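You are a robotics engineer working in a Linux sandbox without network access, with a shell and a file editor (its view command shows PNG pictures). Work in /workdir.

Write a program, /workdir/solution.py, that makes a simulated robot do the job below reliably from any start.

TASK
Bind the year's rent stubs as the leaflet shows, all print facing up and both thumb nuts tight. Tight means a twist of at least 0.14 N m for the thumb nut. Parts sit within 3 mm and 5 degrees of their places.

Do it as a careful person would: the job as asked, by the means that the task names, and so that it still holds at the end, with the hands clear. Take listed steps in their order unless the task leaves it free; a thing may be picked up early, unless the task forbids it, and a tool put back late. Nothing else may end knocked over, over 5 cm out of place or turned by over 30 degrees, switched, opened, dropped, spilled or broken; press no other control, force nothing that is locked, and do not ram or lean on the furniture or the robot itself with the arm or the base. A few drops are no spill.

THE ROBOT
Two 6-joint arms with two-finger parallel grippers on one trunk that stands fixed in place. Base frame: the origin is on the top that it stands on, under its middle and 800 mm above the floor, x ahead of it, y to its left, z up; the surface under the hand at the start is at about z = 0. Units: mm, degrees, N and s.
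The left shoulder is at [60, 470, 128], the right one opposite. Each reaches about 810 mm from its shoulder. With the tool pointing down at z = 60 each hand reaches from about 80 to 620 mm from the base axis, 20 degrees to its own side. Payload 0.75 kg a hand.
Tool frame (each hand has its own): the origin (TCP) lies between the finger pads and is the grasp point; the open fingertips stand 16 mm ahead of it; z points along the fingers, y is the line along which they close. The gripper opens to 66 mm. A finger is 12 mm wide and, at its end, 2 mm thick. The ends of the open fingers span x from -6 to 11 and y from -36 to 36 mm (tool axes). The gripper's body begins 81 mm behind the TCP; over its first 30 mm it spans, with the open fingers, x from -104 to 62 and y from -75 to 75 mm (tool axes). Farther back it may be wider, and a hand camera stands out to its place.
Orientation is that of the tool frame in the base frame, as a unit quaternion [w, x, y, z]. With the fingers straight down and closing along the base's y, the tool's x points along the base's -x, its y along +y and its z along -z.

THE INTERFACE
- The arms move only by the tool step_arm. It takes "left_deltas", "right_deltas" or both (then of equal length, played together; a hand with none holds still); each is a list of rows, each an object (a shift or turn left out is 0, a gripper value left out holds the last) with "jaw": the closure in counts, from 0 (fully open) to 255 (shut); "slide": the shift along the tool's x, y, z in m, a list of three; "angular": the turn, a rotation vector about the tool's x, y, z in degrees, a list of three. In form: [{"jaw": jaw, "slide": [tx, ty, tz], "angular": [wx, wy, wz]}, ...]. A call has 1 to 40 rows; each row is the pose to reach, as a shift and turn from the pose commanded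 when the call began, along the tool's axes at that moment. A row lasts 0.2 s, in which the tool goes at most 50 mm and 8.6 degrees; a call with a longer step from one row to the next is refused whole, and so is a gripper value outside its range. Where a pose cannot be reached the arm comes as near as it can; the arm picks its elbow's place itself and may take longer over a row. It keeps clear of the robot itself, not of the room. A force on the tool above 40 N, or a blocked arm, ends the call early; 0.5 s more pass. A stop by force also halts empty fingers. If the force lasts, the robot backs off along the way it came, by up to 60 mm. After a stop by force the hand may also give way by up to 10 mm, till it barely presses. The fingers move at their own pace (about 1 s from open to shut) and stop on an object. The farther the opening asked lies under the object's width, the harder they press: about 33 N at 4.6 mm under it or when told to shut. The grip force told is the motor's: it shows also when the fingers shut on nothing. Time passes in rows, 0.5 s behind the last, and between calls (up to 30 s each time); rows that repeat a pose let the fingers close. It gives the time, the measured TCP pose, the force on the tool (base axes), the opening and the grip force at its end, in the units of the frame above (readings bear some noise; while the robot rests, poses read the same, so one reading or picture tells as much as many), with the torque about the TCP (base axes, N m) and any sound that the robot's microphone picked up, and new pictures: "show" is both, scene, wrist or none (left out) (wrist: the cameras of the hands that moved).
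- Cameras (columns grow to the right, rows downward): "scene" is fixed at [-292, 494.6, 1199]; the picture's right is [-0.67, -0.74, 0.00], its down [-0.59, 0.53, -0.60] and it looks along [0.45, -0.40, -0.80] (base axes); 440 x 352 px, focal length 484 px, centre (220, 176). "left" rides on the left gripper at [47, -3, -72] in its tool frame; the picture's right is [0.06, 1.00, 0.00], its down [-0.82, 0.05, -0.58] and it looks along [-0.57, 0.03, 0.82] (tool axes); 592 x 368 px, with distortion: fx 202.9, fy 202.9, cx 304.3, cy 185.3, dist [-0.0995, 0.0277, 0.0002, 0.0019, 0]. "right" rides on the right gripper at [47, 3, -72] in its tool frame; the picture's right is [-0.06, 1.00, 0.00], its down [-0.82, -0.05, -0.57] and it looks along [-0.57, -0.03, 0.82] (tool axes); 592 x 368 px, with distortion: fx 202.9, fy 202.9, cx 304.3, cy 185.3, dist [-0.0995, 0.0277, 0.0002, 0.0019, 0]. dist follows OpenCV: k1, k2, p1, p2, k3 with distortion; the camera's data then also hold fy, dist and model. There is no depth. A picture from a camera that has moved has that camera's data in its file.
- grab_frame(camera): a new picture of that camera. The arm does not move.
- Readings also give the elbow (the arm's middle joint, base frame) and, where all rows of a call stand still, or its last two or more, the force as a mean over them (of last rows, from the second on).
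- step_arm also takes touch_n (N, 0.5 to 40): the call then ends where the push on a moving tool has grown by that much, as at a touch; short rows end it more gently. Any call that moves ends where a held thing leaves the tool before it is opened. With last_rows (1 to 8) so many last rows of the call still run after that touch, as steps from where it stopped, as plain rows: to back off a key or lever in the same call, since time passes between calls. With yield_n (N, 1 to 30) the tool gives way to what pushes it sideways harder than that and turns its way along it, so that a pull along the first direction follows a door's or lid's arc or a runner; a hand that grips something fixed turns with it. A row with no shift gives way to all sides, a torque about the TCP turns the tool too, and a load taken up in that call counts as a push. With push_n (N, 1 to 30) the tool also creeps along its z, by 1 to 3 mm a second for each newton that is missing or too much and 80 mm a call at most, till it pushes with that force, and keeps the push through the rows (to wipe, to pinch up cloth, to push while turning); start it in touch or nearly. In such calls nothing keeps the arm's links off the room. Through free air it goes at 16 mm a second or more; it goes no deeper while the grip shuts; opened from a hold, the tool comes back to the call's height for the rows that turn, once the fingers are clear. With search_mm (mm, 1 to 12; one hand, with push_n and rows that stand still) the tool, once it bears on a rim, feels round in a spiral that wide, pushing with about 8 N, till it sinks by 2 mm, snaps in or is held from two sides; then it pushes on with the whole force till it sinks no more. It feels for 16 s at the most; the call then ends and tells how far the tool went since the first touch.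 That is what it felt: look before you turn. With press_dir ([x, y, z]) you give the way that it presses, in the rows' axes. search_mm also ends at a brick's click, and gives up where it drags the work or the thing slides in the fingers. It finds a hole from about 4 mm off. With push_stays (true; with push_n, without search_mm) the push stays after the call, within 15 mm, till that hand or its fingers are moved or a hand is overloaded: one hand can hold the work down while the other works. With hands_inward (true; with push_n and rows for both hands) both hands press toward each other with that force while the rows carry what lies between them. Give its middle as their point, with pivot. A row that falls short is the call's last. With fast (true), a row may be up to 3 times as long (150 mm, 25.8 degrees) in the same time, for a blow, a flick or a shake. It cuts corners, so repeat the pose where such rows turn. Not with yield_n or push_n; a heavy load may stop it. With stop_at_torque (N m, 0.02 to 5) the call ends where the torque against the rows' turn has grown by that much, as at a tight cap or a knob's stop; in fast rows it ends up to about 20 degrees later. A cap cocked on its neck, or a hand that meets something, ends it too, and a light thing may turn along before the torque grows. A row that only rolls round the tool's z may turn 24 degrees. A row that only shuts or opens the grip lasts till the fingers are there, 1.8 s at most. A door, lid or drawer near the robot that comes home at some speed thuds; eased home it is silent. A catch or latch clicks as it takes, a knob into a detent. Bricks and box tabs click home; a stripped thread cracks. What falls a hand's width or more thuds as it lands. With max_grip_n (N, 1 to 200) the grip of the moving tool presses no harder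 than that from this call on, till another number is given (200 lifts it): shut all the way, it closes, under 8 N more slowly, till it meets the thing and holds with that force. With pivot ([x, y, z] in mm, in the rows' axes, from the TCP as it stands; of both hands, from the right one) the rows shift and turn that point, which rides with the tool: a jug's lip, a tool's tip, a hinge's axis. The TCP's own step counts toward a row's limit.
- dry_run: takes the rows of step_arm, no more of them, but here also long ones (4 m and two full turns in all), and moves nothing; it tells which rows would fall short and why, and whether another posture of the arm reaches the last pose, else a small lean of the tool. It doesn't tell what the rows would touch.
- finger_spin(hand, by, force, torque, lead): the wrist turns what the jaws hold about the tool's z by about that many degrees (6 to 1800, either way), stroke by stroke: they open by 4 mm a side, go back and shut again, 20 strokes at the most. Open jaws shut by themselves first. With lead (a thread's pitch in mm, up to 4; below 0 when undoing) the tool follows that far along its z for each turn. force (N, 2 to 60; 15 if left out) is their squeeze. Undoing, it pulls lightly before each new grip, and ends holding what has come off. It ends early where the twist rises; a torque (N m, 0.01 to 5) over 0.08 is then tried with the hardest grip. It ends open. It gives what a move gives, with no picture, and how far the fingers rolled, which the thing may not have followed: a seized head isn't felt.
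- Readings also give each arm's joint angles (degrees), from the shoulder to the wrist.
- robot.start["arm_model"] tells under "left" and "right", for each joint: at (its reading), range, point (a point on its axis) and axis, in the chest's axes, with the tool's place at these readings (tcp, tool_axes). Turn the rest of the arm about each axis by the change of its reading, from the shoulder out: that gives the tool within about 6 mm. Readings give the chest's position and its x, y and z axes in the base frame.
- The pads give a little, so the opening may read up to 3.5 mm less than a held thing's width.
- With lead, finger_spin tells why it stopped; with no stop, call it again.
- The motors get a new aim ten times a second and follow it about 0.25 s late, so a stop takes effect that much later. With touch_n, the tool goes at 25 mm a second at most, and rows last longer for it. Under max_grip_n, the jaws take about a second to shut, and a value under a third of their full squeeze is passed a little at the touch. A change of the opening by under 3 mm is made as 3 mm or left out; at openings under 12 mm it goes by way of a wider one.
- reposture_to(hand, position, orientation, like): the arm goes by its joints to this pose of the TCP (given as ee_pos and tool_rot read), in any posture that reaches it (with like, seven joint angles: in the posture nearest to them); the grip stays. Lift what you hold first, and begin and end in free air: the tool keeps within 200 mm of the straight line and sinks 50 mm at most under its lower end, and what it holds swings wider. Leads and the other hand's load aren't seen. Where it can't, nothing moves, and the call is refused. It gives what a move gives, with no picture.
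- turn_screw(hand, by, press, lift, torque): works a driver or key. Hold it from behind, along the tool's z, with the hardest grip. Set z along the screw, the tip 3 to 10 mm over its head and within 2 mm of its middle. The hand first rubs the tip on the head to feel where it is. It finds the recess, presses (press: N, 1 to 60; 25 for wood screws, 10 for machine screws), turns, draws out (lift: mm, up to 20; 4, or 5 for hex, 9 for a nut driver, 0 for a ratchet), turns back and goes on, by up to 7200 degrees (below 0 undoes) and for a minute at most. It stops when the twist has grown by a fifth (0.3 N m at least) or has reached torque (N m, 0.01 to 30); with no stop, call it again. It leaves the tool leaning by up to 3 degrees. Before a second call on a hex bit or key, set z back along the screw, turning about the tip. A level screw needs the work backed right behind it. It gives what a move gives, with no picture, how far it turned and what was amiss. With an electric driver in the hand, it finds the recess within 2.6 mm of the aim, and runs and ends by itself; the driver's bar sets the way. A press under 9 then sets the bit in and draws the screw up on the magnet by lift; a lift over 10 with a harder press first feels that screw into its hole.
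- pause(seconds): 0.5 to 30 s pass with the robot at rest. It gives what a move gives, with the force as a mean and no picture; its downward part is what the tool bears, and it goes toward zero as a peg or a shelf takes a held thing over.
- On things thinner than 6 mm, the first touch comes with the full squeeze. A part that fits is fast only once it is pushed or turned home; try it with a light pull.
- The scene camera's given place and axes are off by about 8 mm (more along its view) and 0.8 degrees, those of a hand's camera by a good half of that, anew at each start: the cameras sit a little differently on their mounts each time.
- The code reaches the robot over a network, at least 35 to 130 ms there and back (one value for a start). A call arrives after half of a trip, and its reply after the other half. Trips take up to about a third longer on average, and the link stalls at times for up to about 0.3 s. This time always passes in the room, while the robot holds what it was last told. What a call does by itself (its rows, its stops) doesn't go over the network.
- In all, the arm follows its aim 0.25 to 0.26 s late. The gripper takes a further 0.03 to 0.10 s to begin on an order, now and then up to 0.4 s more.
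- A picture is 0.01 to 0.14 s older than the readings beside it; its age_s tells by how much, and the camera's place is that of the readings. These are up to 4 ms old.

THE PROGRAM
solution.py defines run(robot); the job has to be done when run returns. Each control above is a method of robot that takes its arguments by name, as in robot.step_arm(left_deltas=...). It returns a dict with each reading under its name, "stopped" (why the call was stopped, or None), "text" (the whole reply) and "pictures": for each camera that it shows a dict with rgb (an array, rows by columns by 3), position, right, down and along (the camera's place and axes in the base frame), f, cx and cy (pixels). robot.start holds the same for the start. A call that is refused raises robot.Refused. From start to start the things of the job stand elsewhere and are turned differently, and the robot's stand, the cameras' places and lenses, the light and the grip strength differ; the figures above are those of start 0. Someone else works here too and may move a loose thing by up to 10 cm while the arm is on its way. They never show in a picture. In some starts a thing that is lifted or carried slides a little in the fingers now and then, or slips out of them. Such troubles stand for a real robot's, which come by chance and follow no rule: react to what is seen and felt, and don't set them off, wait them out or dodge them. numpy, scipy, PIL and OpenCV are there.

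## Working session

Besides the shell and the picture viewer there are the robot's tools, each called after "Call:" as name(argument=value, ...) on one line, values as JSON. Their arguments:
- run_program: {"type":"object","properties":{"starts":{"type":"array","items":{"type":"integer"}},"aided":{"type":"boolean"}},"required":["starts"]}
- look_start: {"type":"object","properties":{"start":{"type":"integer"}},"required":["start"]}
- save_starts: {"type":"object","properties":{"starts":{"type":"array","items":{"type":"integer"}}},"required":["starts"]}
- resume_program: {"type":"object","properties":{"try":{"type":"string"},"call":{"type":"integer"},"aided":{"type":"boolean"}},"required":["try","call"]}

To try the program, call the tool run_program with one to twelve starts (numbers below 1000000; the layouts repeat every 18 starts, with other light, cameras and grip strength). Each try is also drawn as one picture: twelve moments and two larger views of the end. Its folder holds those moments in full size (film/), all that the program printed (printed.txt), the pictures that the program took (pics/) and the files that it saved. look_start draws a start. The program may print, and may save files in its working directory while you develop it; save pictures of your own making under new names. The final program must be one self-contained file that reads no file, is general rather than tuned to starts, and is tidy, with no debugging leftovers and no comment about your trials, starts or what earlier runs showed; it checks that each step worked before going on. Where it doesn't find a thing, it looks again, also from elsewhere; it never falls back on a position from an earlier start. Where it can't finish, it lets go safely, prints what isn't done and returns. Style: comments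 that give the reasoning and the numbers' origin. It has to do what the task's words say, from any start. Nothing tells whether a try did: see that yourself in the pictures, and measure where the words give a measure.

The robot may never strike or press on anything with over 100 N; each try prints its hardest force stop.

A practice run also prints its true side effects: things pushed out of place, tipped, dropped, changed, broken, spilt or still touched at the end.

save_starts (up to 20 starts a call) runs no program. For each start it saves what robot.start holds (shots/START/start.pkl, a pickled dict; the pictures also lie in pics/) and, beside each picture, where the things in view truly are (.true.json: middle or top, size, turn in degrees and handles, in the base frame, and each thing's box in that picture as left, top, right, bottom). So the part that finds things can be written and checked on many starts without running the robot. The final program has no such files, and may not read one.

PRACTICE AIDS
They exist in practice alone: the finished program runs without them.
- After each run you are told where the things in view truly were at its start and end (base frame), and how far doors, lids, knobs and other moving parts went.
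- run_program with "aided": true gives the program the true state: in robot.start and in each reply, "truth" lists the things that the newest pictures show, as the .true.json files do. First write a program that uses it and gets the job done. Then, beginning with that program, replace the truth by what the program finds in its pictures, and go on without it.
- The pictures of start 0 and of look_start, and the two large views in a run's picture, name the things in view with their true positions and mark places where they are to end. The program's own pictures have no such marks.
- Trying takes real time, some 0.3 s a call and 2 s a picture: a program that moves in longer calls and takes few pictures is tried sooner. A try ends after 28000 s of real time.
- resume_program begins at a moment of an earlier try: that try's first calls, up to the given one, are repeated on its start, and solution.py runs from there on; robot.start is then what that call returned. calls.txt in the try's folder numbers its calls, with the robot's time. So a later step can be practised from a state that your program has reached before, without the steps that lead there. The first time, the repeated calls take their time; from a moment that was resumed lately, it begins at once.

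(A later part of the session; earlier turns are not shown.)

Call:
run_program(starts=[63,64,65,66,67,68,69,70])

```text
start 63: the program ran to its end; ended at 946 s after 596 calls; force stops 0; side effects: none; picture: runs/046_start63/film.png
truly, at the start (base frame, mm): binder back middle [309.0, -13.0, 37.0], turned -34.0 degrees; stub block middle [431.0, 287.0, 14.0], turned -93.0 degrees; divider middle [398.0, -362.0, 16.0], turned -97.0 degrees; stub block middle [339.0, 156.0, 14.0], turned -93.0 degrees; divider middle [332.0, -217.0, 16.0], turned -97.0 degrees; stub block middle [422.0, 151.0, 14.0], turned -93.0 degrees; divider middle [415.0, -227.0, 16.0], turned -97.0 degrees; stub block middle [348.0, 292.0, 14.0], turned -93.0 degrees; divider middle [316.0, -352.0, 16.0], turned -97.0 degrees; binder cover middle [250.0, -203.0, 17.0], turned -97.0 degrees; clamp bar middle [265.0, 297.0, 17.0], turned -93.0 degrees; thumb nut middle [259.0, 197.0, 15.0], turned -93.0 degrees; thumb nut middle [275.0, 128.0, 15.0], turned -120.0 degrees; stub board middle [343.0, 222.0, 8.0], turned -93.0 degrees; divider board middle [324.0, -282.0, 8.0], turned -97.0 degrees; binder leaflet middle [621.0, -12.0, 268.0], turned -94.0 degrees
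truly, at the end (base frame, mm): binder back middle [198.0, -14.0, 37.0], turned -101.0 degrees; stub block middle [198.0, -15.0, 11.0], turned -101.0 degrees; stub block middle [199.0, -15.0, 24.0], turned -101.0 degrees; stub block middle [199.0, -15.0, 36.0], turned -101.0 degrees; stub block middle [198.0, -14.0, 49.0], turned -101.0 degrees; binder cover middle [199.0, -14.0, 57.0], turned -101.0 degrees; clamp bar middle [214.0, -17.0, 60.0], turned -101.0 degrees; thumb nut middle [205.0, -56.0, 70.0], turned 160.0 degrees; thumb nut middle [221.0, 22.0, 69.0], turned 40.0 degrees; divider board middle [324.0, -282.0, 8.0], turned -97.0 degrees; stub board middle [344.0, 222.0, 8.0], turned -93.0 degrees; top left bench drawer middle [263.0, 334.0, -148.0], slid to 0.0 (shut 0.0, open 450.0); receipt pad middle [242.0, -586.0, 3.0], turned -90.0 degrees; punch waste drawer middle [593.0, 429.0, 12.0], slid to 0.0 (shut 0.0, open 120.0); postage label printer middle [605.0, -378.0, 48.0], turned -93.0 degrees; label roll lid middle [653.0, -381.0, 101.0], turned to -0.0 degrees (shut 0.0, open 100.0)
truly, parts that move: top left bench drawer slides from 0 (shut) to 450 (open) mm: 0 at the start, 0 to 0 on the way, 0 at the end; punch waste drawer slides from 0 (shut) to 120 (open) mm: 0 at the start, 0 to 0 on the way, 0 at the end; postage label printer print button slides from 0 (shut) to 2 (open) mm: -0 at the start, -0 to -0 on the way, -0 at the end; label roll lid turns from 0 (shut) to 100 (open) degrees: -0 at the start, -0 to -0 on the way, -0 at the end
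The stubs are bound and both thumb nuts are tight.
cpu 33

start 64: the program ran to its end; ended at 806 s after 472 calls; force stops 3, the hardest at 50 N; side effects: none; picture: runs/046_start64/film.png
truly, at the start (base frame, mm): binder back middle [333.0, -50.0, 37.0], turned -88.0 degrees; stub block middle [352.0, 281.0, 14.0], turned -83.0 degrees; divider middle [431.0, -364.0, 16.0], turned -84.0 degrees; stub block middle [285.0, 136.0, 14.0], turned -83.0 degrees; divider middle [335.0, -237.0, 16.0], turned -84.0 degrees; stub block middle [368.0, 146.0, 14.0], turned -83.0 degrees; divider middle [417.0, -229.0, 16.0], turned -84.0 degrees; stub block middle [269.0, 271.0, 14.0], turned -83.0 degrees; divider middle [348.0, -373.0, 16.0], turned -84.0 degrees; binder cover middle [252.0, -241.0, 17.0], turned -84.0 degrees; clamp bar middle [187.0, 261.0, 17.0], turned -83.0 degrees; thumb nut middle [225.0, 173.0, 15.0], turned -113.0 degrees; thumb nut middle [205.0, 107.0, 15.0], turned -83.0 degrees; divider board middle [341.0, -302.0, 8.0], turned -84.0 degrees; stub board middle [278.0, 202.0, 8.0], turned -83.0 degrees; binder leaflet middle [616.0, 19.0, 268.0], turned -85.0 degrees
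truly, at the end (base frame, mm): binder back middle [199.0, -40.0, 37.0], turned -85.0 degrees; stub block middle [199.0, -40.0, 12.0], turned -85.0 degrees; divider middle [199.0, -45.0, 18.0], turned -86.0 degrees; stub block middle [199.0, -41.0, 24.0], turned -85.0 degrees; divider middle [199.0, -45.0, 30.0], turned -85.0 degrees; stub block middle [199.0, -40.0, 37.0], turned -84.0 degrees; divider middle [199.0, -46.0, 43.0], turned -84.0 degrees; stub block middle [199.0, -42.0, 49.0], turned -84.0 degrees; divider middle [199.0, -46.0, 56.0], turned -85.0 degrees; binder cover middle [191.0, -178.0, 2.0], turned -91.0 degrees; clamp bar middle [187.0, 262.0, 17.0], turned -83.0 degrees; thumb nut middle [225.0, 174.0, 15.0], turned -113.0 degrees; thumb nut middle [205.0, 108.0, 15.0], turned -83.0 degrees; stub board middle [278.0, 202.0, 8.0], turned -83.0 degrees; divider board middle [344.0, -302.0, 8.0], turned -85.0 degrees; punch waste drawer middle [486.0, 450.0, 12.0], slid to 0.0 (shut 0.0, open 120.0)
truly, parts that move: punch lever turns from 0 (shut) to 60 (open) degrees: -0 at the start, -0 to -0 on the way, -0 at the end; postage label printer print button slides from 0 (shut) to 2 (open) mm: -0 at the start, -0 to -0 on the way, -0 at the end; punch waste drawer slides from 0 (shut) to 120 (open) mm: 0 at the start, 0 to 0 on the way, 0 at the end
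Stopped: the cover couldn't be picked up. Not done: cover, clamp bar, right thumb nut, left thumb nut, tightening the thumb nuts.
cpu 39

start 65: the program ran to its end; ended at 984 s after 595 calls; force stops 0; side effects: none; picture: runs/046_start65/film.png
truly, at the start (base frame, mm): binder back middle [244.0, 16.0, 37.0], turned 150.0 degrees; stub block middle [366.0, 348.0, 14.0], turned -88.0 degrees; divider middle [414.0, -285.0, 16.0], turned -78.0 degrees; stub block middle [287.0, 209.0, 14.0], turned -88.0 degrees; divider middle [305.0, -169.0, 16.0], turned -78.0 degrees; stub block middle [370.0, 212.0, 14.0], turned -88.0 degrees; divider middle [386.0, -152.0, 16.0], turned -78.0 degrees; stub block middle [283.0, 345.0, 14.0], turned -88.0 degrees; divider middle [332.0, -302.0, 16.0], turned -78.0 degrees; binder cover middle [223.0, -181.0, 17.0], turned -78.0 degrees; clamp bar middle [200.0, 343.0, 17.0], turned -88.0 degrees; thumb nut middle [203.0, 243.0, 15.0], turned -88.0 degrees; thumb nut middle [220.0, 181.0, 15.0], turned -40.0 degrees; divider board middle [318.0, -233.0, 8.0], turned -78.0 degrees; stub board middle [285.0, 275.0, 8.0], turned -88.0 degrees; binder leaflet middle [606.0, 39.0, 268.0], turned -87.0 degrees
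truly, at the end (base frame, mm): binder back middle [210.0, 15.0, 37.0], turned -85.0 degrees; stub block middle [210.0, 16.0, 11.0], turned -85.0 degrees; divider middle [210.0, 11.0, 18.0], turned -85.0 degrees; stub block middle [210.0, 14.0, 24.0], turned -85.0 degrees; stub block middle [210.0, 15.0, 36.0], turned -85.0 degrees; stub block middle [210.0, 15.0, 49.0], turned -85.0 degrees; divider middle [210.0, 10.0, 55.0], turned -85.0 degrees; binder cover middle [210.0, 16.0, 57.0], turned -85.0 degrees; clamp bar middle [224.0, 17.0, 61.0], turned -85.0 degrees; thumb nut middle [228.0, -23.0, 70.0], turned -164.0 degrees; thumb nut middle [221.0, 56.0, 69.0], turned 154.0 degrees; stub board middle [285.0, 275.0, 8.0], turned -88.0 degrees; divider board middle [318.0, -233.0, 8.0], turned -78.0 degrees; receipt pad middle [257.0, -539.0, 3.0], turned -85.0 degrees; postage label printer print button middle [569.0, -328.0, 97.0], slid to -0.0 (shut 0.0, open 2.0); punch waste drawer middle [515.0, 504.0, 12.0], slid to 0.0 (shut 0.0, open 120.0)
truly, parts that move: punch waste drawer slides from 0 (shut) to 120 (open) mm: 0 at the start, 0 to 0 on the way, 0 at the end; postage label printer print button slides from 0 (shut) to 2 (open) mm: -0 at the start, -0 to -0 on the way, -0 at the end
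The stubs are bound and both thumb nuts are tight.
cpu 32

start 66: the program ran to its end; ended at 1034 s after 635 calls; force stops 0; side effects: none; picture: runs/046_start66/film.png
truly, at the start (base frame, mm): binder back middle [296.0, -22.0, 37.0], turned -96.0 degrees; stub block middle [345.0, 306.0, 14.0], turned -83.0 degrees; divider middle [417.0, -321.0, 16.0], turned -79.0 degrees; stub block middle [278.0, 161.0, 14.0], turned -83.0 degrees; divider middle [309.0, -204.0, 16.0], turned -79.0 degrees; stub block middle [361.0, 171.0, 14.0], turned -83.0 degrees; divider middle [390.0, -187.0, 16.0], turned -79.0 degrees; stub block middle [262.0, 297.0, 14.0], turned -83.0 degrees; divider middle [336.0, -337.0, 16.0], turned -79.0 degrees; binder cover middle [227.0, -216.0, 17.0], turned -79.0 degrees; clamp bar middle [180.0, 287.0, 17.0], turned -83.0 degrees; thumb nut middle [192.0, 187.0, 15.0], turned -83.0 degrees; thumb nut middle [216.0, 136.0, 15.0], turned -79.0 degrees; stub board middle [271.0, 227.0, 8.0], turned -83.0 degrees; binder leaflet middle [617.0, 33.0, 268.0], turned -81.0 degrees; divider board middle [322.0, -268.0, 8.0], turned -79.0 degrees
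truly, at the end (base frame, mm): binder back middle [197.0, -26.0, 37.0], turned -93.0 degrees; stub block middle [197.0, -27.0, 11.0], turned -93.0 degrees; stub block middle [198.0, -26.0, 24.0], turned -93.0 degrees; stub block middle [198.0, -26.0, 36.0], turned -93.0 degrees; stub block middle [198.0, -25.0, 49.0], turned -93.0 degrees; divider middle [197.0, -31.0, 55.0], turned -93.0 degrees; binder cover middle [198.0, -26.0, 57.0], turned -93.0 degrees; clamp bar middle [213.0, -27.0, 60.0], turned -93.0 degrees; thumb nut middle [210.0, -67.0, 70.0], turned 172.0 degrees; thumb nut middle [215.0, 13.0, 69.0], turned 104.0 degrees; stub board middle [271.0, 227.0, 8.0], turned -83.0 degrees; divider board middle [322.0, -268.0, 8.0], turned -79.0 degrees; receipt pad middle [315.0, -586.0, 3.0], turned -80.0 degrees; punch waste drawer middle [479.0, 475.0, 12.0], slid to 0.0 (shut 0.0, open 120.0); postage label printer print button middle [607.0, -348.0, 97.0], slid to -0.0 (shut 0.0, open 2.0); heavy hole punch middle [516.0, 480.0, 52.0], turned -83.0 degrees
truly, parts that move: punch lever turns from 0 (shut) to 60 (open) degrees: -0 at the start, -0 to -0 on the way, -0 at the end; postage label printer print button slides from 0 (shut) to 2 (open) mm: -0 at the start, -0 to -0 on the way, -0 at the end; punch waste drawer slides from 0 (shut) to 120 (open) mm: 0 at the start, 0 to 0 on the way, 0 at the end
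The stubs are bound and both thumb nuts are tight.
cpu 34

start 67: the program ran to its end; ended at 405 s after 210 calls; force stops 0; side effects: none; picture: runs/046_start67/film.png
truly, at the start (base frame, mm): binder back middle [251.0, -20.0, 37.0], turned -76.0 degrees; stub block middle [296.0, 315.0, 14.0], turned -82.0 degrees; divider middle [371.0, -332.0, 16.0], turned -86.0 degrees; stub block middle [233.0, 169.0, 14.0], turned -82.0 degrees; divider middle [279.0, -202.0, 16.0], turned -86.0 degrees; stub block middle [316.0, 181.0, 14.0], turned -82.0 degrees; divider middle [361.0, -196.0, 16.0], turned -86.0 degrees; stub block middle [214.0, 303.0, 14.0], turned -82.0 degrees; divider middle [288.0, -338.0, 16.0], turned -86.0 degrees; binder cover middle [196.0, -203.0, 17.0], turned -86.0 degrees; clamp bar middle [132.0, 291.0, 17.0], turned -82.0 degrees; thumb nut middle [163.0, 210.0, 15.0], turned 135.0 degrees; thumb nut middle [154.0, 138.0, 15.0], turned -82.0 degrees; binder leaflet middle [569.0, 57.0, 268.0], turned -89.0 degrees; divider board middle [283.0, -267.0, 8.0], turned -86.0 degrees; leaflet riser middle [551.0, 57.0, 68.0], turned -89.0 degrees
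truly, at the end (base frame, mm): binder back middle [198.0, -20.0, 37.0], turned -85.0 degrees; stub block middle [151.0, -24.0, 10.0], turned -84.0 degrees; divider middle [371.0, -332.0, 16.0], turned -86.0 degrees; stub block middle [233.0, 169.0, 14.0], turned -82.0 degrees; divider middle [279.0, -202.0, 16.0], turned -86.0 degrees; stub block middle [316.0, 181.0, 14.0], turned -82.0 degrees; divider middle [361.0, -196.0, 16.0], turned -86.0 degrees; stub block middle [214.0, 303.0, 14.0], turned -82.0 degrees; divider middle [288.0, -338.0, 16.0], turned -86.0 degrees; binder cover middle [196.0, -203.0, 17.0], turned -86.0 degrees; clamp bar middle [132.0, 291.0, 17.0], turned -82.0 degrees; thumb nut middle [163.0, 210.0, 15.0], turned 135.0 degrees; thumb nut middle [154.0, 138.0, 15.0], turned -82.0 degrees; stub board middle [224.0, 234.0, 8.0], turned -82.0 degrees; divider board middle [283.0, -267.0, 8.0], turned -86.0 degrees; punch waste drawer middle [425.0, 488.0, 12.0], slid to 0.0 (shut 0.0, open 120.0)
truly, parts that move: punch lever turns from 0 (shut) to 60 (open) degrees: -0 at the start, -0 to -0 on the way, -0 at the end; postage label printer print button slides from 0 (shut) to 2 (open) mm: -0 at the start, -0 to -0 on the way, -0 at the end; punch waste drawer slides from 0 (shut) to 120 (open) mm: 0 at the start, 0 to 0 on the way, 0 at the end
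Stopped: the pink stub block couldn't be brought over the posts. Not done: pink stub block, pink divider, yellow stub block, yellow divider, green stub block, green divider, blue stub block, blue divider, cover, clamp bar, right thumb nut, left thumb nut, tightening the thumb nuts.
cpu 52

start 68: the program ran to its end; ended at 939 s after 594 calls; force stops 0; side effects: none; picture: runs/046_start68/film.png
truly, at the start (base frame, mm): binder back middle [334.0, 11.0, 37.0], turned 49.0 degrees; stub block middle [351.0, 329.0, 14.0], turned -81.0 degrees; divider middle [454.0, -307.0, 16.0], turned -80.0 degrees; stub block middle [290.0, 182.0, 14.0], turned -81.0 degrees; divider middle [349.0, -187.0, 16.0], turned -80.0 degrees; stub block middle [372.0, 195.0, 14.0], turned -81.0 degrees; divider middle [431.0, -173.0, 16.0], turned -80.0 degrees; stub block middle [269.0, 316.0, 14.0], turned -81.0 degrees; divider middle [372.0, -321.0, 16.0], turned -80.0 degrees; binder cover middle [266.0, -196.0, 17.0], turned -80.0 degrees; clamp bar middle [187.0, 303.0, 17.0], turned -81.0 degrees; thumb nut middle [203.0, 204.0, 15.0], turned -81.0 degrees; thumb nut middle [216.0, 166.0, 15.0], turned -1.0 degrees; stub board middle [280.0, 247.0, 8.0], turned -81.0 degrees; binder leaflet middle [580.0, 46.0, 268.0], turned -80.0 degrees; divider board middle [360.0, -251.0, 8.0], turned -80.0 degrees
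truly, at the end (base frame, mm): binder back middle [202.0, -17.0, 37.0], turned -85.0 degrees; stub block middle [201.0, -18.0, 11.0], turned -85.0 degrees; stub block middle [202.0, -18.0, 24.0], turned -85.0 degrees; stub block middle [201.0, -18.0, 36.0], turned -85.0 degrees; divider middle [202.0, -21.0, 42.0], turned -85.0 degrees; stub block middle [201.0, -17.0, 49.0], turned -85.0 degrees; divider middle [202.0, -21.0, 55.0], turned -85.0 degrees; binder cover middle [202.0, -17.0, 57.0], turned -85.0 degrees; clamp bar middle [217.0, -16.0, 60.0], turned -85.0 degrees; thumb nut middle [220.0, -56.0, 70.0], turned 177.0 degrees; thumb nut middle [213.0, 24.0, 69.0], turned 173.0 degrees; stub board middle [280.0, 247.0, 8.0], turned -81.0 degrees; divider board middle [360.0, -251.0, 8.0], turned -80.0 degrees; receipt pad middle [357.0, -564.0, 3.0], turned -78.0 degrees; punch waste drawer middle [478.0, 503.0, 12.0], slid to 0.0 (shut 0.0, open 120.0); heavy hole punch middle [514.0, 509.0, 52.0], turned -81.0 degrees
truly, parts that move: punch waste drawer slides from 0 (shut) to 120 (open) mm: 0 at the start, 0 to 0 on the way, 0 at the end; postage label printer print button slides from 0 (shut) to 2 (open) mm: -0 at the start, -0 to -0 on the way, -0 at the end
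The stubs are bound and both thumb nuts are tight.
cpu 31

start 69: the program ran to its end; ended at 958 s after 575 calls; force stops 0; side effects: none; picture: runs/046_start69/film.png
truly, at the start (base frame, mm): binder back middle [263.0, -6.0, 37.0], turned -79.0 degrees; stub block middle [316.0, 325.0, 14.0], turned -80.0 degrees; divider middle [404.0, -312.0, 16.0], turned -84.0 degrees; stub block middle [257.0, 177.0, 14.0], turned -80.0 degrees; divider middle [308.0, -185.0, 16.0], turned -84.0 degrees; stub block middle [339.0, 191.0, 14.0], turned -80.0 degrees; divider middle [391.0, -177.0, 16.0], turned -84.0 degrees; stub block middle [234.0, 311.0, 14.0], turned -80.0 degrees; divider middle [322.0, -321.0, 16.0], turned -84.0 degrees; binder cover middle [225.0, -189.0, 17.0], turned -84.0 degrees; clamp bar middle [152.0, 297.0, 17.0], turned -80.0 degrees; thumb nut middle [169.0, 198.0, 15.0], turned -80.0 degrees; thumb nut middle [178.0, 144.0, 15.0], turned -80.0 degrees; divider board middle [315.0, -251.0, 8.0], turned -84.0 degrees; binder leaflet middle [581.0, 52.0, 268.0], turned -85.0 degrees; leaflet riser middle [562.0, 50.0, 68.0], turned -85.0 degrees
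truly, at the end (base frame, mm): binder back middle [198.0, -12.0, 37.0], turned -89.0 degrees; stub block middle [199.0, -12.0, 11.0], turned -89.0 degrees; stub block middle [198.0, -12.0, 24.0], turned -89.0 degrees; stub block middle [199.0, -11.0, 36.0], turned -89.0 degrees; divider middle [198.0, -17.0, 42.0], turned -89.0 degrees; stub block middle [198.0, -11.0, 49.0], turned -89.0 degrees; divider middle [199.0, -16.0, 55.0], turned -89.0 degrees; binder cover middle [198.0, -11.0, 57.0], turned -88.0 degrees; clamp bar middle [214.0, -12.0, 60.0], turned -90.0 degrees; thumb nut middle [213.0, 28.0, 69.0], turned 103.0 degrees; thumb nut middle [214.0, -52.0, 69.0], turned 135.0 degrees; stub board middle [246.0, 242.0, 8.0], turned -80.0 degrees; divider board middle [315.0, -251.0, 8.0], turned -84.0 degrees; receipt pad middle [331.0, -568.0, 3.0], turned -77.0 degrees; punch waste drawer middle [442.0, 500.0, 12.0], slid to 0.0 (shut 0.0, open 120.0); heavy hole punch middle [478.0, 506.0, 52.0], turned -80.0 degrees
truly, parts that move: punch waste drawer slides from 0 (shut) to 120 (open) mm: 0 at the start, 0 to 0 on the way, 0 at the end; postage label printer print button slides from 0 (shut) to 2 (open) mm: -0 at the start, -0 to -0 on the way, -0 at the end
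The stubs are bound and both thumb nuts are tight.
cpu 32

start 70: the program ran to its end; ended at 978 s after 605 calls; force stops 0; side effects: none; picture: runs/046_start70/film.png
truly, at the start (base frame, mm): binder back middle [328.0, 12.0, 37.0], turned -89.0 degrees; stub block middle [378.0, 320.0, 14.0], turned -86.0 degrees; divider middle [424.0, -304.0, 16.0], turned -84.0 degrees; stub block middle [305.0, 178.0, 14.0], turned -86.0 degrees; divider middle [327.0, -177.0, 16.0], turned -84.0 degrees; stub block middle [388.0, 184.0, 14.0], turned -86.0 degrees; divider middle [410.0, -169.0, 16.0], turned -84.0 degrees; stub block middle [295.0, 314.0, 14.0], turned -86.0 degrees; divider middle [341.0, -313.0, 16.0], turned -84.0 degrees; binder cover middle [244.0, -181.0, 17.0], turned -84.0 degrees; clamp bar middle [212.0, 308.0, 17.0], turned -86.0 degrees; thumb nut middle [219.0, 208.0, 15.0], turned -86.0 degrees; thumb nut middle [223.0, 153.0, 15.0], turned -86.0 degrees; divider board middle [334.0, -242.0, 8.0], turned -84.0 degrees; stub board middle [300.0, 244.0, 8.0], turned -86.0 degrees; binder leaflet middle [626.0, 22.0, 268.0], turned -82.0 degrees
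truly, at the end (base frame, mm): binder back middle [210.0, -1.0, 37.0], turned -87.0 degrees; stub block middle [210.0, -2.0, 11.0], turned -87.0 degrees; stub block middle [210.0, -1.0, 24.0], turned -86.0 degrees; divider middle [210.0, -5.0, 30.0], turned -86.0 degrees; stub block middle [210.0, 0.0, 36.0], turned -88.0 degrees; divider middle [210.0, -5.0, 42.0], turned -87.0 degrees; stub block middle [210.0, 0.0, 49.0], turned -87.0 degrees; divider middle [211.0, -4.0, 55.0], turned -87.0 degrees; binder cover middle [211.0, -1.0, 57.0], turned -87.0 degrees; clamp bar middle [226.0, 0.0, 60.0], turned -87.0 degrees; thumb nut middle [223.0, 40.0, 69.0], turned 125.0 degrees; thumb nut middle [227.0, -40.0, 70.0], turned 156.0 degrees; stub board middle [299.0, 245.0, 8.0], turned -86.0 degrees; divider board middle [334.0, -242.0, 8.0], turned -84.0 degrees; top left bench drawer middle [205.0, 345.0, -148.0], slid to 0.0 (shut 0.0, open 450.0); receipt pad middle [307.0, -570.0, 3.0], turned -83.0 degrees
truly, parts that move: postage label printer print button slides from 0 (shut) to 2 (open) mm: -0 at the start, -0 to -0 on the way, -0 at the end; punch waste drawer slides from 0 (shut) to 120 (open) mm: 0 at the start, 0 to 0 on the way, 0 at the end; top left bench drawer slides from 0 (shut) to 450 (open) mm: 0 at the start, 0 to 0 on the way, 0 at the end
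The stubs are bound and both thumb nuts are tight.
cpu 32
```

```bash
cd /workdir && cat dev/t.sh; cat dev/dbg.py | head -150; ls runs/046_start67 | head; wc -l runs/046_start67/trace.txt
```

```text
#!/bin/bash
# t.sh RUN from to [grep -v pattern]: trace lines, compact
awk -v a=$2 -v b=$3 '$1>=a && $1<=b {$2=""; print}' /workdir/runs/$1/trace.txt | grep -Ev "${4:-ZZZ}" | sed -E 's/([0-9]\.[0-9])[0-9]+([] ])/\1\2/g; s/\. / /g; s/\[ /[/g; s/ \]/]/g; s/\.\]/]/g' | cut -c1-150


# ======================= development only =======================
import pickle, time, traceback, sys, os, glob
np.set_printoptions(precision=2, suppress=True, linewidth=200)
cv2.setNumThreads(1)
LOG = []; VIEWS = []; STATES = {}; NOW = [0.0]; JOB = []
TR = open('trace.txt', 'w')
def tr(*a): print('%4d %6.1f' % (len(LOG) - 1, NOW[0]), *a, file=TR, flush=True)
def p6(T): return np.r_[T[:3, 3], turn_of(T)]
def _pack(rep):
    rep = dict(rep)
    rep['pictures'] = {k: dict(v, rgb=None) for k, v in (rep.get('pictures') or {}).items()}
    return rep
class Spy:
    def __init__(s, robot):
        NOW[0] = robot.start['time_s']; s.r = robot; s.start = robot.start; s.Refused = robot.Refused; LOG.append(('start', {}, _pack(robot.start)))
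    def __getattr__(s, name):
        def f(**kw):
            rep = getattr(s.r, name)(**kw); LOG.append((name, kw, _pack(rep))); NOW[0] = rep.get('time_s', NOW[0])
            if name != 'grab_frame':
                extra = [l for l in rep['text'].split('\n') if l.strip() and not l.startswith(('left_', 'right_', 'chest', 'time')) and 'allow a turn' not in l and 'stops so far' not in l]
                if extra or rep['stopped']: tr('TEXT', name, ' | '.join(extra))
            return rep
        return f
def _wrap(cls, name, after, before=None):
    old = getattr(cls, name)
    def new(self, *a, **k):
        if before: before(self, *a, **k)
        out = old(self, *a, **k); after(out, self, *a, **k); return out
    setattr(cls, name, new)
def _view(out, v, arm, shot):
    v.rec = dict(n=len(VIEWS), call=len(LOG) - 1, arm=arm.name, q=v.q, width=v.width, faults=arm.faults.copy(), ops=[], by=sys._getframe(3).f_code.co_name + '<' + sys._getframe(4).f_code.co_name,
                 held=arm.held and arm.held.name, grip=None if arm.grip is None else arm.grip.copy(), stack=len(JOB[0].stack), back=JOB[0].back.pose,
                 shot=dict(shot, rgb=None))
    os.makedirs('v', exist_ok=True); cv2.imwrite('v/%03d.png' % len(VIEWS), v.rgb[..., ::-1]); VIEWS.append(v.rec)
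_wrap(View, '__init__', _view)
def _op(kind):
    def f(out, v, *a, **k):
        args = [x.name if isinstance(x, Thing) else x for x in a]
        v.rec['ops'].append((kind, args, k, out, v.solids[2:]))
        if sys._getframe(2).f_code.co_name in ('sight', 'spot') or kind == 'fit' and len(v.rec['ops']) == 2 and v.rec['ops'][0][0] == 'fit' and norm(gap(v.rec['ops'][0][3][0], out[0])) < .5: return
        if kind == 'search': tr('v%d search' % v.rec['n'], args[0], p6(out[0])[[0, 1, 5]], 'match %.2f' % out[1])
        elif kind == 'fit': tr('v%d fit' % v.rec['n'], args[0], 'z %.1f' % out[0][2, 3], 'd', p6(inv(a[1]) @ out[0]), 'share %.2f' % out[1])
        else: tr('v%d' % v.rec['n'], kind, None if out is None else p6(inv(a[0]) @ out)[[0, 1, 5]], np.round([v.tip(t, a[1])[1] for t in carry(a[0], TIPS)], 2))
    return f
_wrap(Job, 'spot', lambda out, job, v, t: tr('SPOT', 'v%d' % v.rec['n'], t.name, out, t.pose[:3, 3], 'yaw %.0f' % yaw_of(t.pose), 'tilt', np.degrees(t.pose[2, :2]).round(), 'share %.2f' % max([o[3][1] for o in v.rec['ops'] if o[0] == 'fit'], default=0)))
for _n in ('search', 'fit', 'posts', 'bores'):
    if hasattr(View, _n): _wrap(View, _n, _op(_n))
def _move(out, arm, *t, **k):
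    tr('   move', arm.name[0], t[-1][:3, 3].round(0), 'err', gap(t[-1], arm.tool), 'F', LOG[-1][2].get(arm.name + '_force'), 'w', arm.width, '' if out else 'STOPPED')
    LOG[-1][2]['dbg'] = dict(arm=arm.name, want=arm.joints_for(t[-1], arm.q), q=arm.q, aim=arm.aim, lead=arm.lead.copy())
_wrap(Arm, 'move', _move)
_wrap(Arm, 'shut', lambda out, arm, *f: tr('   shut', arm.width, LOG[-1][2][arm.name + '_finger_force']))
_wrap(Arm, 'roll', lambda out, arm, q, a: tr('   roll %.0f -> %.1f twist %.2f push %.1f w %.1f' % (a, arm.q[5], arm.twist, arm.push, arm.width), arm.tool[:3, 3], '' if out else 'STOPPED'))
_wrap(Job, 'stroke', lambda out, job, arm, nut, tw: tr('STROKE', out, np.array(tw[-6:]), 'fric %.3f' % np.mean(arm.idle)))
_wrap(Job, 'confirm', lambda out, job, arm, part: tr('INPLACE', part.name, int(out)))
_nut_rest = nut_rest
def nut_rest(views, around):
    out = _nut_rest(views, around)
    for v in views: v.rec['nut'] = around
    tr('REST v%d' % views[0].rec['n'], out[0], p6(out[1])[[0, 1, 2, 5]], 'from', around, '%.2f' % out[2])
    t = [e[2]['truth'] for e in LOG if e[2].get('truth')]
    if t: tr('TRUTH', [(x['centre'], x.get('tilt')) for x in t[-1] if 'nut' in x['name']])
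    return out
def _stage(name):
    def before(job, *a, **k):
        tr('==', name, [getattr(x, 'name', x) for x in a if not isinstance(x, (np.ndarray, View))])
        if name in ('add', 'fetch_binder', 'run_down', 'tighten'):
            robots = [arm.robot for arm in job.arms]
            STATES[NOW[0]] = (name, len(LOG) - 1, pickle.dumps(([{k: v for k, v in arm.__dict__.items() if k not in ('robot', 'held', 'pair')} for arm in job.arms],
                [t.pose for t in [job.back] + job.parts], len(job.stack), {k: v for k, v in job.__dict__.items() if k not in ('arms', 'back', 'parts', 'stack', 'bar', 'nuts', 'bound_bar') and not callable(v)})))
    _wrap(Job, name, lambda *a, **k: None, before)
for _n in ('survey', 'fetch_binder', 'add', 'take', 'draw_out', 'thread', 'find', 'tighten', 'hold_down', 'push_along', 'shift', 'put_back', 'give_up', 'sight_in', 'right_up'):
    if hasattr(Job, _n): _stage(_n)
_wrap(Job, '__init__', lambda out, job, r: None, lambda job, r: JOB.append(job))
_print = print
def print(*a, **k):
    _print(*a, **k)
    if 'file' not in k: tr('PRINT', *a)
def _restore(job, robot):
    """on resume: finds the earlier run by its robot time and loads the job's state"""
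    t = robot.start['time_s']
    for key, (name, call, blob, start) in RESUME.items():
        if abs(key[0] - t) < 3 and np.allclose(key[1], robot.start['left_ee_pos'] + robot.start['right_ee_pos'], atol=3): break
    else: raise SystemError('no state for %s' % t)
    arms, poses, n, rest = pickle.loads(blob)
    for arm, d in zip(job.arms, arms): arm.balance = np.ones(3); arm.__dict__.update(d); arm.read(robot.start)
    for th, p in zip([job.back] + job.parts, poses): th.pose = p
    job.stack = ([job.back] + job.parts)[:n]; job.__dict__.update(rest)
    job.survey = lambda: None
    if name != 'fetch_binder':
        def once(): del job.fetch_binder
        job.fetch_binder = once
    if job.corrections: job.sight_in = lambda *a: None
    if name == 'fasten':
        for a in job.arms: a.aim_known = False; a.lead = LEAD.copy()
    add = job.add; job.add = lambda part: part in job.stack or add(part)
_run = run
def run(robot):
    spy = Spy(robot)
    if robot.start['time_s'] > 1:
        spy.start = min(RESUME.items(), key=lambda kv: abs(kv[0][0] - robot.start['time_s']))[1][3]; LOG[0] = ('start', {}, spy.start)
        _wrap(Job, '__init__', lambda out, job, r: _restore(job, robot))
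    try:
        _run(spy)
    finally:
        pickle.dump((LOG, VIEWS, STATES), open('log.pkl', 'wb')); print('cpu %.0f' % time.process_time())
_wrap(Job, 'rub_down', lambda out, job, arm, part: tr('== rub%d' % out))
_wrap(Job, 'sunk', lambda out, job, arm: tr('SUNK', arm.held.name, round(out, 1)))
_wrap(Job, 'choose', lambda out, job, arm, t, v, n: tr('CHOICE', None if out[0] is None else (p6(inv(t.pose) @ out[0] @ DOWN), out[1])))
calls.txt
film
film.png
log.pkl
pics
printed.txt
solution.py
trace.txt
v
270 runs/046_start67/trace.txt
```

View /workdir/runs/046_start67/film.png

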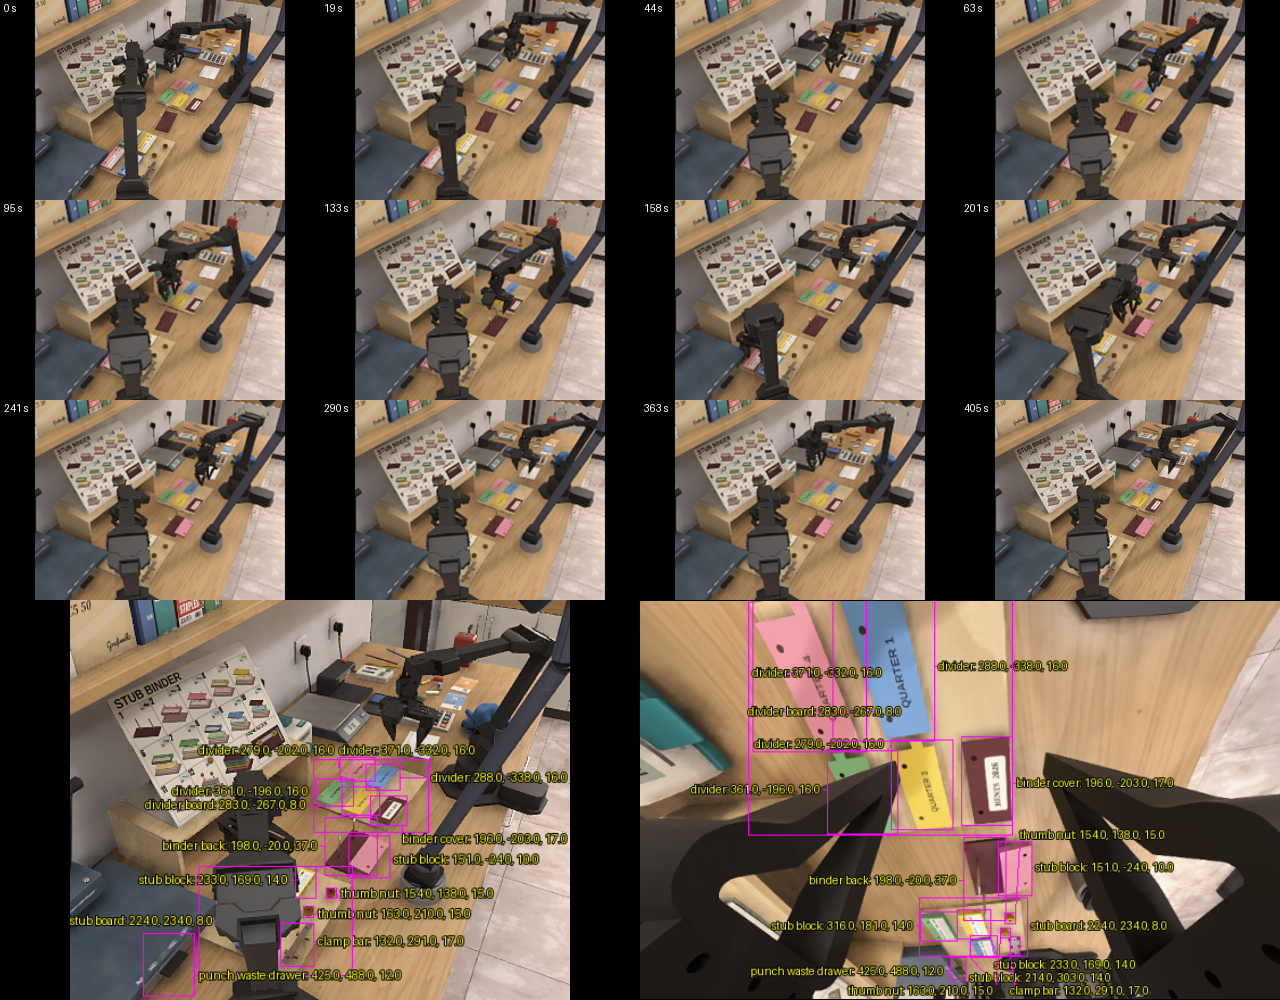

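```bash
cd /workdir && grep -n "== add" runs/046_start67/trace.txt; dev/t.sh 046_start67 60 115 | head -90; cat dev/rp.py
```

```text
55:  67  138.9 == add ['pink stub block']
60  move l [139 33 113] err [-0.0 -0.6 -1.7 0.2 -0.0 -0.0] F [1.7, -9.1, -1.6] w 66.0
61  v23 posts [-0.0 -0.4 0.1] [0.6 0.5]
62  move l [220 300 180] err [-0.8 -0.7 1.7 -0.2 -0.2 -0.2] F [2.1, -5.2, 1.9] w 66.0
62  == sight_in ['right', 1]
63  move r [203 -19 101] err [-0.5 -1.1 -0.5 0.1 -0.0 -0.1] F [0.5, 0.2, 3.0] w 66.0
64  v24 fit binder back z 5.4 d [1.7 -1.0 -0.6 0 0.0 -0.1] share 0.98
64  v24 posts [2.4 -1.1 -0.6] [0.4 0.6]
65  move r [150 -84 113] err [-0.4 1.1 -1.0 -0.0 -0.2 -0.0] F [2.2, 6.7, 0.7] w 66.0
66  v25 posts [-0.6 0.1 0.2] [0.5 0.7]
67  move r [220 -300 180] err [-0.3 -1.5 0.3 0.2 -0.1 0.0] F [3.3, 4.2, 1.6] w 66.0
67  == add ['pink stub block']
67  == take ['left', 'pink stub block']
68  move l [300 326 72] err [1.2 0.3 -0.6 0.1 0.1 -0.0] F [0.5, 0.1, 2.5] w 66.0
69  SPOT v26 pink stub block True [300.8 317.2 20.2] yaw -82 tilt [0 -0] share 1.00
69  CHOICE (array([38 , 0 , 8.5, -0 , -0 , -0]), array([-10.88, -1.6 , 0]))
69  == shift ['left', 'pink stub block']
71  move l [306 280 41] err [0.2 0.3 -1.4 0.0 0.0 0.1] F [0.7, 0.1, 2.2] w 62.0
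72  move l [306 280 29] err [0.4 0.3 -1.0 0.0 -0.0 0.0] F [0.7, -0.4, 3.0] w 62.0
73  shut 51.5 19.5
74  move l [296 278 29] err [-0.8 0.3 -1.2 0.0 0.0 0.3] F [0.9, 0.7, 2.8] w 51.5
76  move l [289 324 74] err [1.2 -0.4 -2.0 0.2 -0.0 -0.1] F [0.6, -0.3, 3.3] w 66.0
77  SPOT v27 pink stub block True [289.0 315.9 20.1] yaw -81 tilt [0 -0] share 1.00
77  CHOICE (array([-0 , 0 , 8.5, -0 , -0 , 0]), array([0., 0., 0]))
79  move l [289 316 41] err [0.5 0.2 -0.4 -0.0 -0.0 0.2] F [1.0, 0.6, 3.5] w 62.0
80  move l [289 316 29] err [0.3 0.4 -0.3 0.1 0.1 0.2] F [1.2, 0.6, 2.6] w 62.0
81  shut 51.2 19.3
82  move l [289 316 59] err [0.3 -0.0 -0.3 -0.0 -0.1 -0.0] F [-0.8, 0.5, -5.0] w 51.2
83  v28 fit pink stub block z 50.7 d [-0.0 0.7 -0.3 -0.4 -0.0 -0.5] share 1.00
83  == thread ['left', 'pink stub block', <itertools.cycle object at 0x7f1473b9ab40>]
84  move l [139 32 113] err [-0.8 4.0 -3.4 0.6 0.1 -0.1] F [-0.9, 7.8, -0.6] w 51.2
85  v29 fit pink stub block z 102.0 d [0 0 0.0 0.0 -0.0 0.0] share 0.92
85  v29 posts [-2.1 0.4 0.3] [0.6 0.5]
86  TEXT step_arm stopped in row 15 (left hand): the held thing left the tool; the commanded pose is now the measured one
88  move l [201 -20 120] err [-0.6 1.1 -5.0 0.4 0.1 -0.0] F [0.1, -1.4, -4.0] w 59.8
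90  move l [218 -18 115] err [1.8 -0.2 1.0 -0.3 -0.1 0.0] F [0.0, -2.4, 2.4] w 65.8
91  v30 posts [-0.9 0.3 -0.0] [0.6 0.5]
92  move l [218 -17 115] err [0.3 -0.2 -0.2 -0.0 -0.0 0.0] F [0.2, -1.4, 1.2] w 65.8
93  v31 posts [1.4 -0.9 0.0] [0.5 0.6]
93  INPLACE pink stub block 0
93  == find ['left', 'pink stub block']
94  move l [182 -19 220] err [0.9 -0.7 0.4 -0.1 0.1 0.2] F [-1.3, 4.0, -1.7] w 65.8
95  v32 search pink stub block [156 -23.6 -84] match 0.48
95  v32 search pink stub block [155.8 -25.3 -84] match 0.47
96  move l [210 200 220] err [0.0 -0.9 0.7 -0.1 -0.0 -0.1] F [1.7, -6.2, 2.8] w 65.8
97  v33 search pink stub block [150 -21.6 -84] match 0.32
97  v33 search pink stub block [320 180 -84] match 0.50
98  move l [320 200 220] err [-0.4 -0.4 -0.1 -0.1 -0.1 -0.1] F [-6.2, 4.2, -4.1] w 65.8
99  v34 search pink stub block [210 36.4 90] match 0.12
99  v34 search pink stub block [320 182 -84] match 0.49
100  move l [250 40 220] err [0.3 1.0 -0.0 0.0 0.0 0.2] F [-3.2, 10.2, -4.9] w 65.8
101  v35 search pink stub block [154 -21.6 -84] match 0.36
101  v35 search pink stub block [320 182 -84] match 0.43
102  move l [260 340 220] err [1.5 -0.6 0.8 -0.0 -0.3 -0.0] F [4.5, -4.3, 2.6] w 65.8
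103  v36 search pink stub block [272 -83.6 138] match 0.12
103  v36 search pink stub block [218 304 -84] match 0.50
104  move l [140 160 220] err [-0.2 0.6 -0.3 0.2 0 0.0] F [0.3, 5.9, -2.6] w 65.8
105  v37 search pink stub block [154 -21.6 -84] match 0.48
105  v37 search pink stub block [320 180 -84] match 0.50
105  == take ['left', 'pink stub block']
105  == find ['left', 'pink stub block']
106  move l [210 200 220] err [-1.0 -0.4 1.3 -0.1 -0.0 -0.0] F [2.6, -7.0, 1.2] w 65.8
107  v38 search pink stub block [156 -19.6 -84] match 0.32
107  v38 search pink stub block [218 304 -84] match 0.50
108  move l [320 200 220] err [0.5 -0.3 -1.2 -0.0 0.0 -0.1] F [-4.5, 4.6, -3.6] w 65.8
109  v39 search pink stub block [216 -31.6 96] match 0.12
109  v39 search pink stub block [320 182 -84] match 0.49
110  move l [250 40 220] err [1.7 -0.6 -0.1 0.1 -0.1 0.1] F [-3.6, 9.4, -3.6] w 65.8
111  v40 search pink stub block [154 -21.6 -84] match 0.33
111  v40 search pink stub block [320 182 -84] match 0.45
112  move l [260 340 220] err [0.6 -0.6 -0.2 -0.3 -0.3 -0.0] F [4.9, -4.6, 1.4] w 65.8
113  v41 search pink stub block [268 -83.6 138] match 0.12
113  v41 search pink stub block [218 304 -84] match 0.50
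114  move l [140 160 220] err [-0.2 0.2 -0.5 0.2 0.0 0.0] F [0.2, 5.7, -2.8] w 65.8
115  v42 search pink stub block [154 -21.6 -84] match 0.48
115  v42 search pink stub block [304 180 96] match 0.50
import sys,pickle,time; sys.path.insert(0,'/workdir/dev')
import numpy as np, cv2
import sol
from sol import *
np.set_printoptions(precision=2, suppress=True, linewidth=200)
def p6(T): return np.r_[T[:3, 3], turn_of(T)]
class Run:
    """R=Run('012_start0'); R.view(n) rebuilds a View (v.rec has ops: (kind,args,kw,out,solids)); R.thing(name)"""
    def __init__(s,run):
        s.name=run; s.dir=f'/workdir/runs/{run}'; s.L,s.V,s.S=pickle.load(open(s.dir+'/log.pkl','rb')); s.start=s.L[0][2]
        s.job=Job(s)
    def thing(s,name):
        if name=='leaflet': return LeafletFoot("leaflet", GREY, (420, 8, 0), 135.0, 0)
        if 'nut' in name: return s.job.nuts[0]
        return [t for t in [s.job.back]+s.job.parts if t.name==name][0]
    def view(s,n,solids=False):
        r=s.V[n]; arm=[a for a in s.job.arms if a.name==r['arm']][0]
        arm.q,arm.width=r['q'],r['width']; arm.balance=np.ones(3); arm.faults=r['faults'] if r['faults'].any() else [x for x in s.V if x['arm']==r['arm']][-1]['faults']
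        v=View(arm,dict(r['shot'],rgb=cv2.imread(s.dir+'/v/%03d.png'%n)[...,::-1])); v.rec=r
        if s.S: arm.balance=[a.get('balance',np.ones(3)) for a in pickle.loads(list(s.S.values())[-1][2])[0] if a['name']==arm.name][0]
        if solids and r['ops']: v.solids+=r['ops'][-1][4]
        return v
def px(u,sc): return tuple(((np.array(u)+.5)*sc-.5).round().astype(int).tolist())
def overlay(view,items=None,sc=2,reach=2):
    im=cv2.resize(view.rgb,None,fx=sc,fy=sc,interpolation=cv2.INTER_CUBIC)
    for thing,frame in items:
        if thing is None:
            for u in view.pixels(carry(frame,TIPS)): cv2.drawMarker(im,px(u,sc),(0,255,0),cv2.MARKER_CROSS,5)
            continue
        pts,found,_=view.trace(thing,frame,reach)
        for u,f in zip(view.pixels(carry(frame,pts)),found):
            cv2.circle(im,px(u,sc),int(sc>1),(0,255,255),-1)
            if np.isfinite(f[0]): cv2.circle(im,px(f,sc),int(sc>1),(255,0,0),-1)
    return im
def shown(R,n,sc=1):
    v=R.view(n); it=[]
    for kind,a,k,out,_ in v.rec['ops']:
        if kind=='posts': it.append((None,a[0] if out is None else out[0] if isinstance(out,tuple) else out))
        elif kind!='search' or len(v.rec['ops'])==1: it.append((R.thing(a[0]),out[0]))
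    im=overlay(v,it,sc); cv2.putText(im,f"{R.name} v{n} {v.rec['by']}",(3,im.shape[0]-5),0,.4,(0,255,0)); return im
def grid(ims,cols,out='/tmp/m.png'):
    H=max(i.shape[0] for i in ims); W=max(i.shape[1] for i in ims)
    m=np.zeros((H*((len(ims)+cols-1)//cols),W*cols,3),np.uint8)
    for k,i in enumerate(ims): m[k//cols*H:k//cols*H+i.shape[0],k%cols*W:k%cols*W+i.shape[1]]=i
    cv2.imwrite(out,m[...,::-1])
PAL=np.array([(150,120,80),(255,255,255),(255,130,180),(110,0,30),(255,255,0),(255,130,0),(0,200,0),(0,80,255)],np.uint8)
if __name__=='__main__':   # rp.py run cols scale n n n
    R=Run(sys.argv[1]); grid([shown(R,int(n),float(sys.argv[3])) for n in sys.argv[4:]],int(sys.argv[2]))
def tipcrops(v,G,reach,sc=6,h=22):
    ims=[]
    for t in carry(G,TIPS):
        p,c=v.tip(t,reach); u=v.pixels(t); o=np.round(u).astype(int)-h
        im=cv2.getRectSubPix(v.rgb,(2*h+1,2*h+1),tuple((o+h).astype(float))); im=cv2.resize(im,None,fx=sc,fy=sc,interpolation=cv2.INTER_CUBIC)
        cv2.drawMarker(im,px(u-o,sc),(0,255,255),cv2.MARKER_CROSS,5)
        a=np.radians(np.arange(0,360,15)); pts=np.concatenate([p+np.c_[r*np.cos(a),r*np.sin(a),0*a-d] for r,d in ((1.5,0),(2.5,1),(2.5,14))])
        cv2.polylines(im,[cv2.convexHull(np.array([px(q-o,sc) for q in v.pixels(pts)]))],True,(0,255,0),1)
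        cv2.putText(im,'v%d %.2f'%(v.rec['n'],c),(2,12),0,.45,(255,255,0)); ims.append(im)
    return ims
def both(run,n,box=(0,368,120,470)):
    v=Run(run).view(n); a,b,c,d=box
    return [v.rgb[a:b,c:d],PAL[v.colours(v.rgb.astype(np.float32))][a:b,c:d]]
def at(run,c,over=False,box=(0,300,150,450),sc=1):
    R=Run(run); n=[n for n,x in enumerate(R.V) if x['call']>=c][0]; a,b,d,e=np.array(box)*sc
    im=(shown(R,n,sc) if over else cv2.resize(R.view(n).rgb,None,fx=sc,fy=sc))[a:b,d:e].copy(); cv2.putText(im,f'{run[4:]} v{n} c{R.V[n]["call"]}',(3,b-a-5),0,.45,(0,255,0)); return im
```

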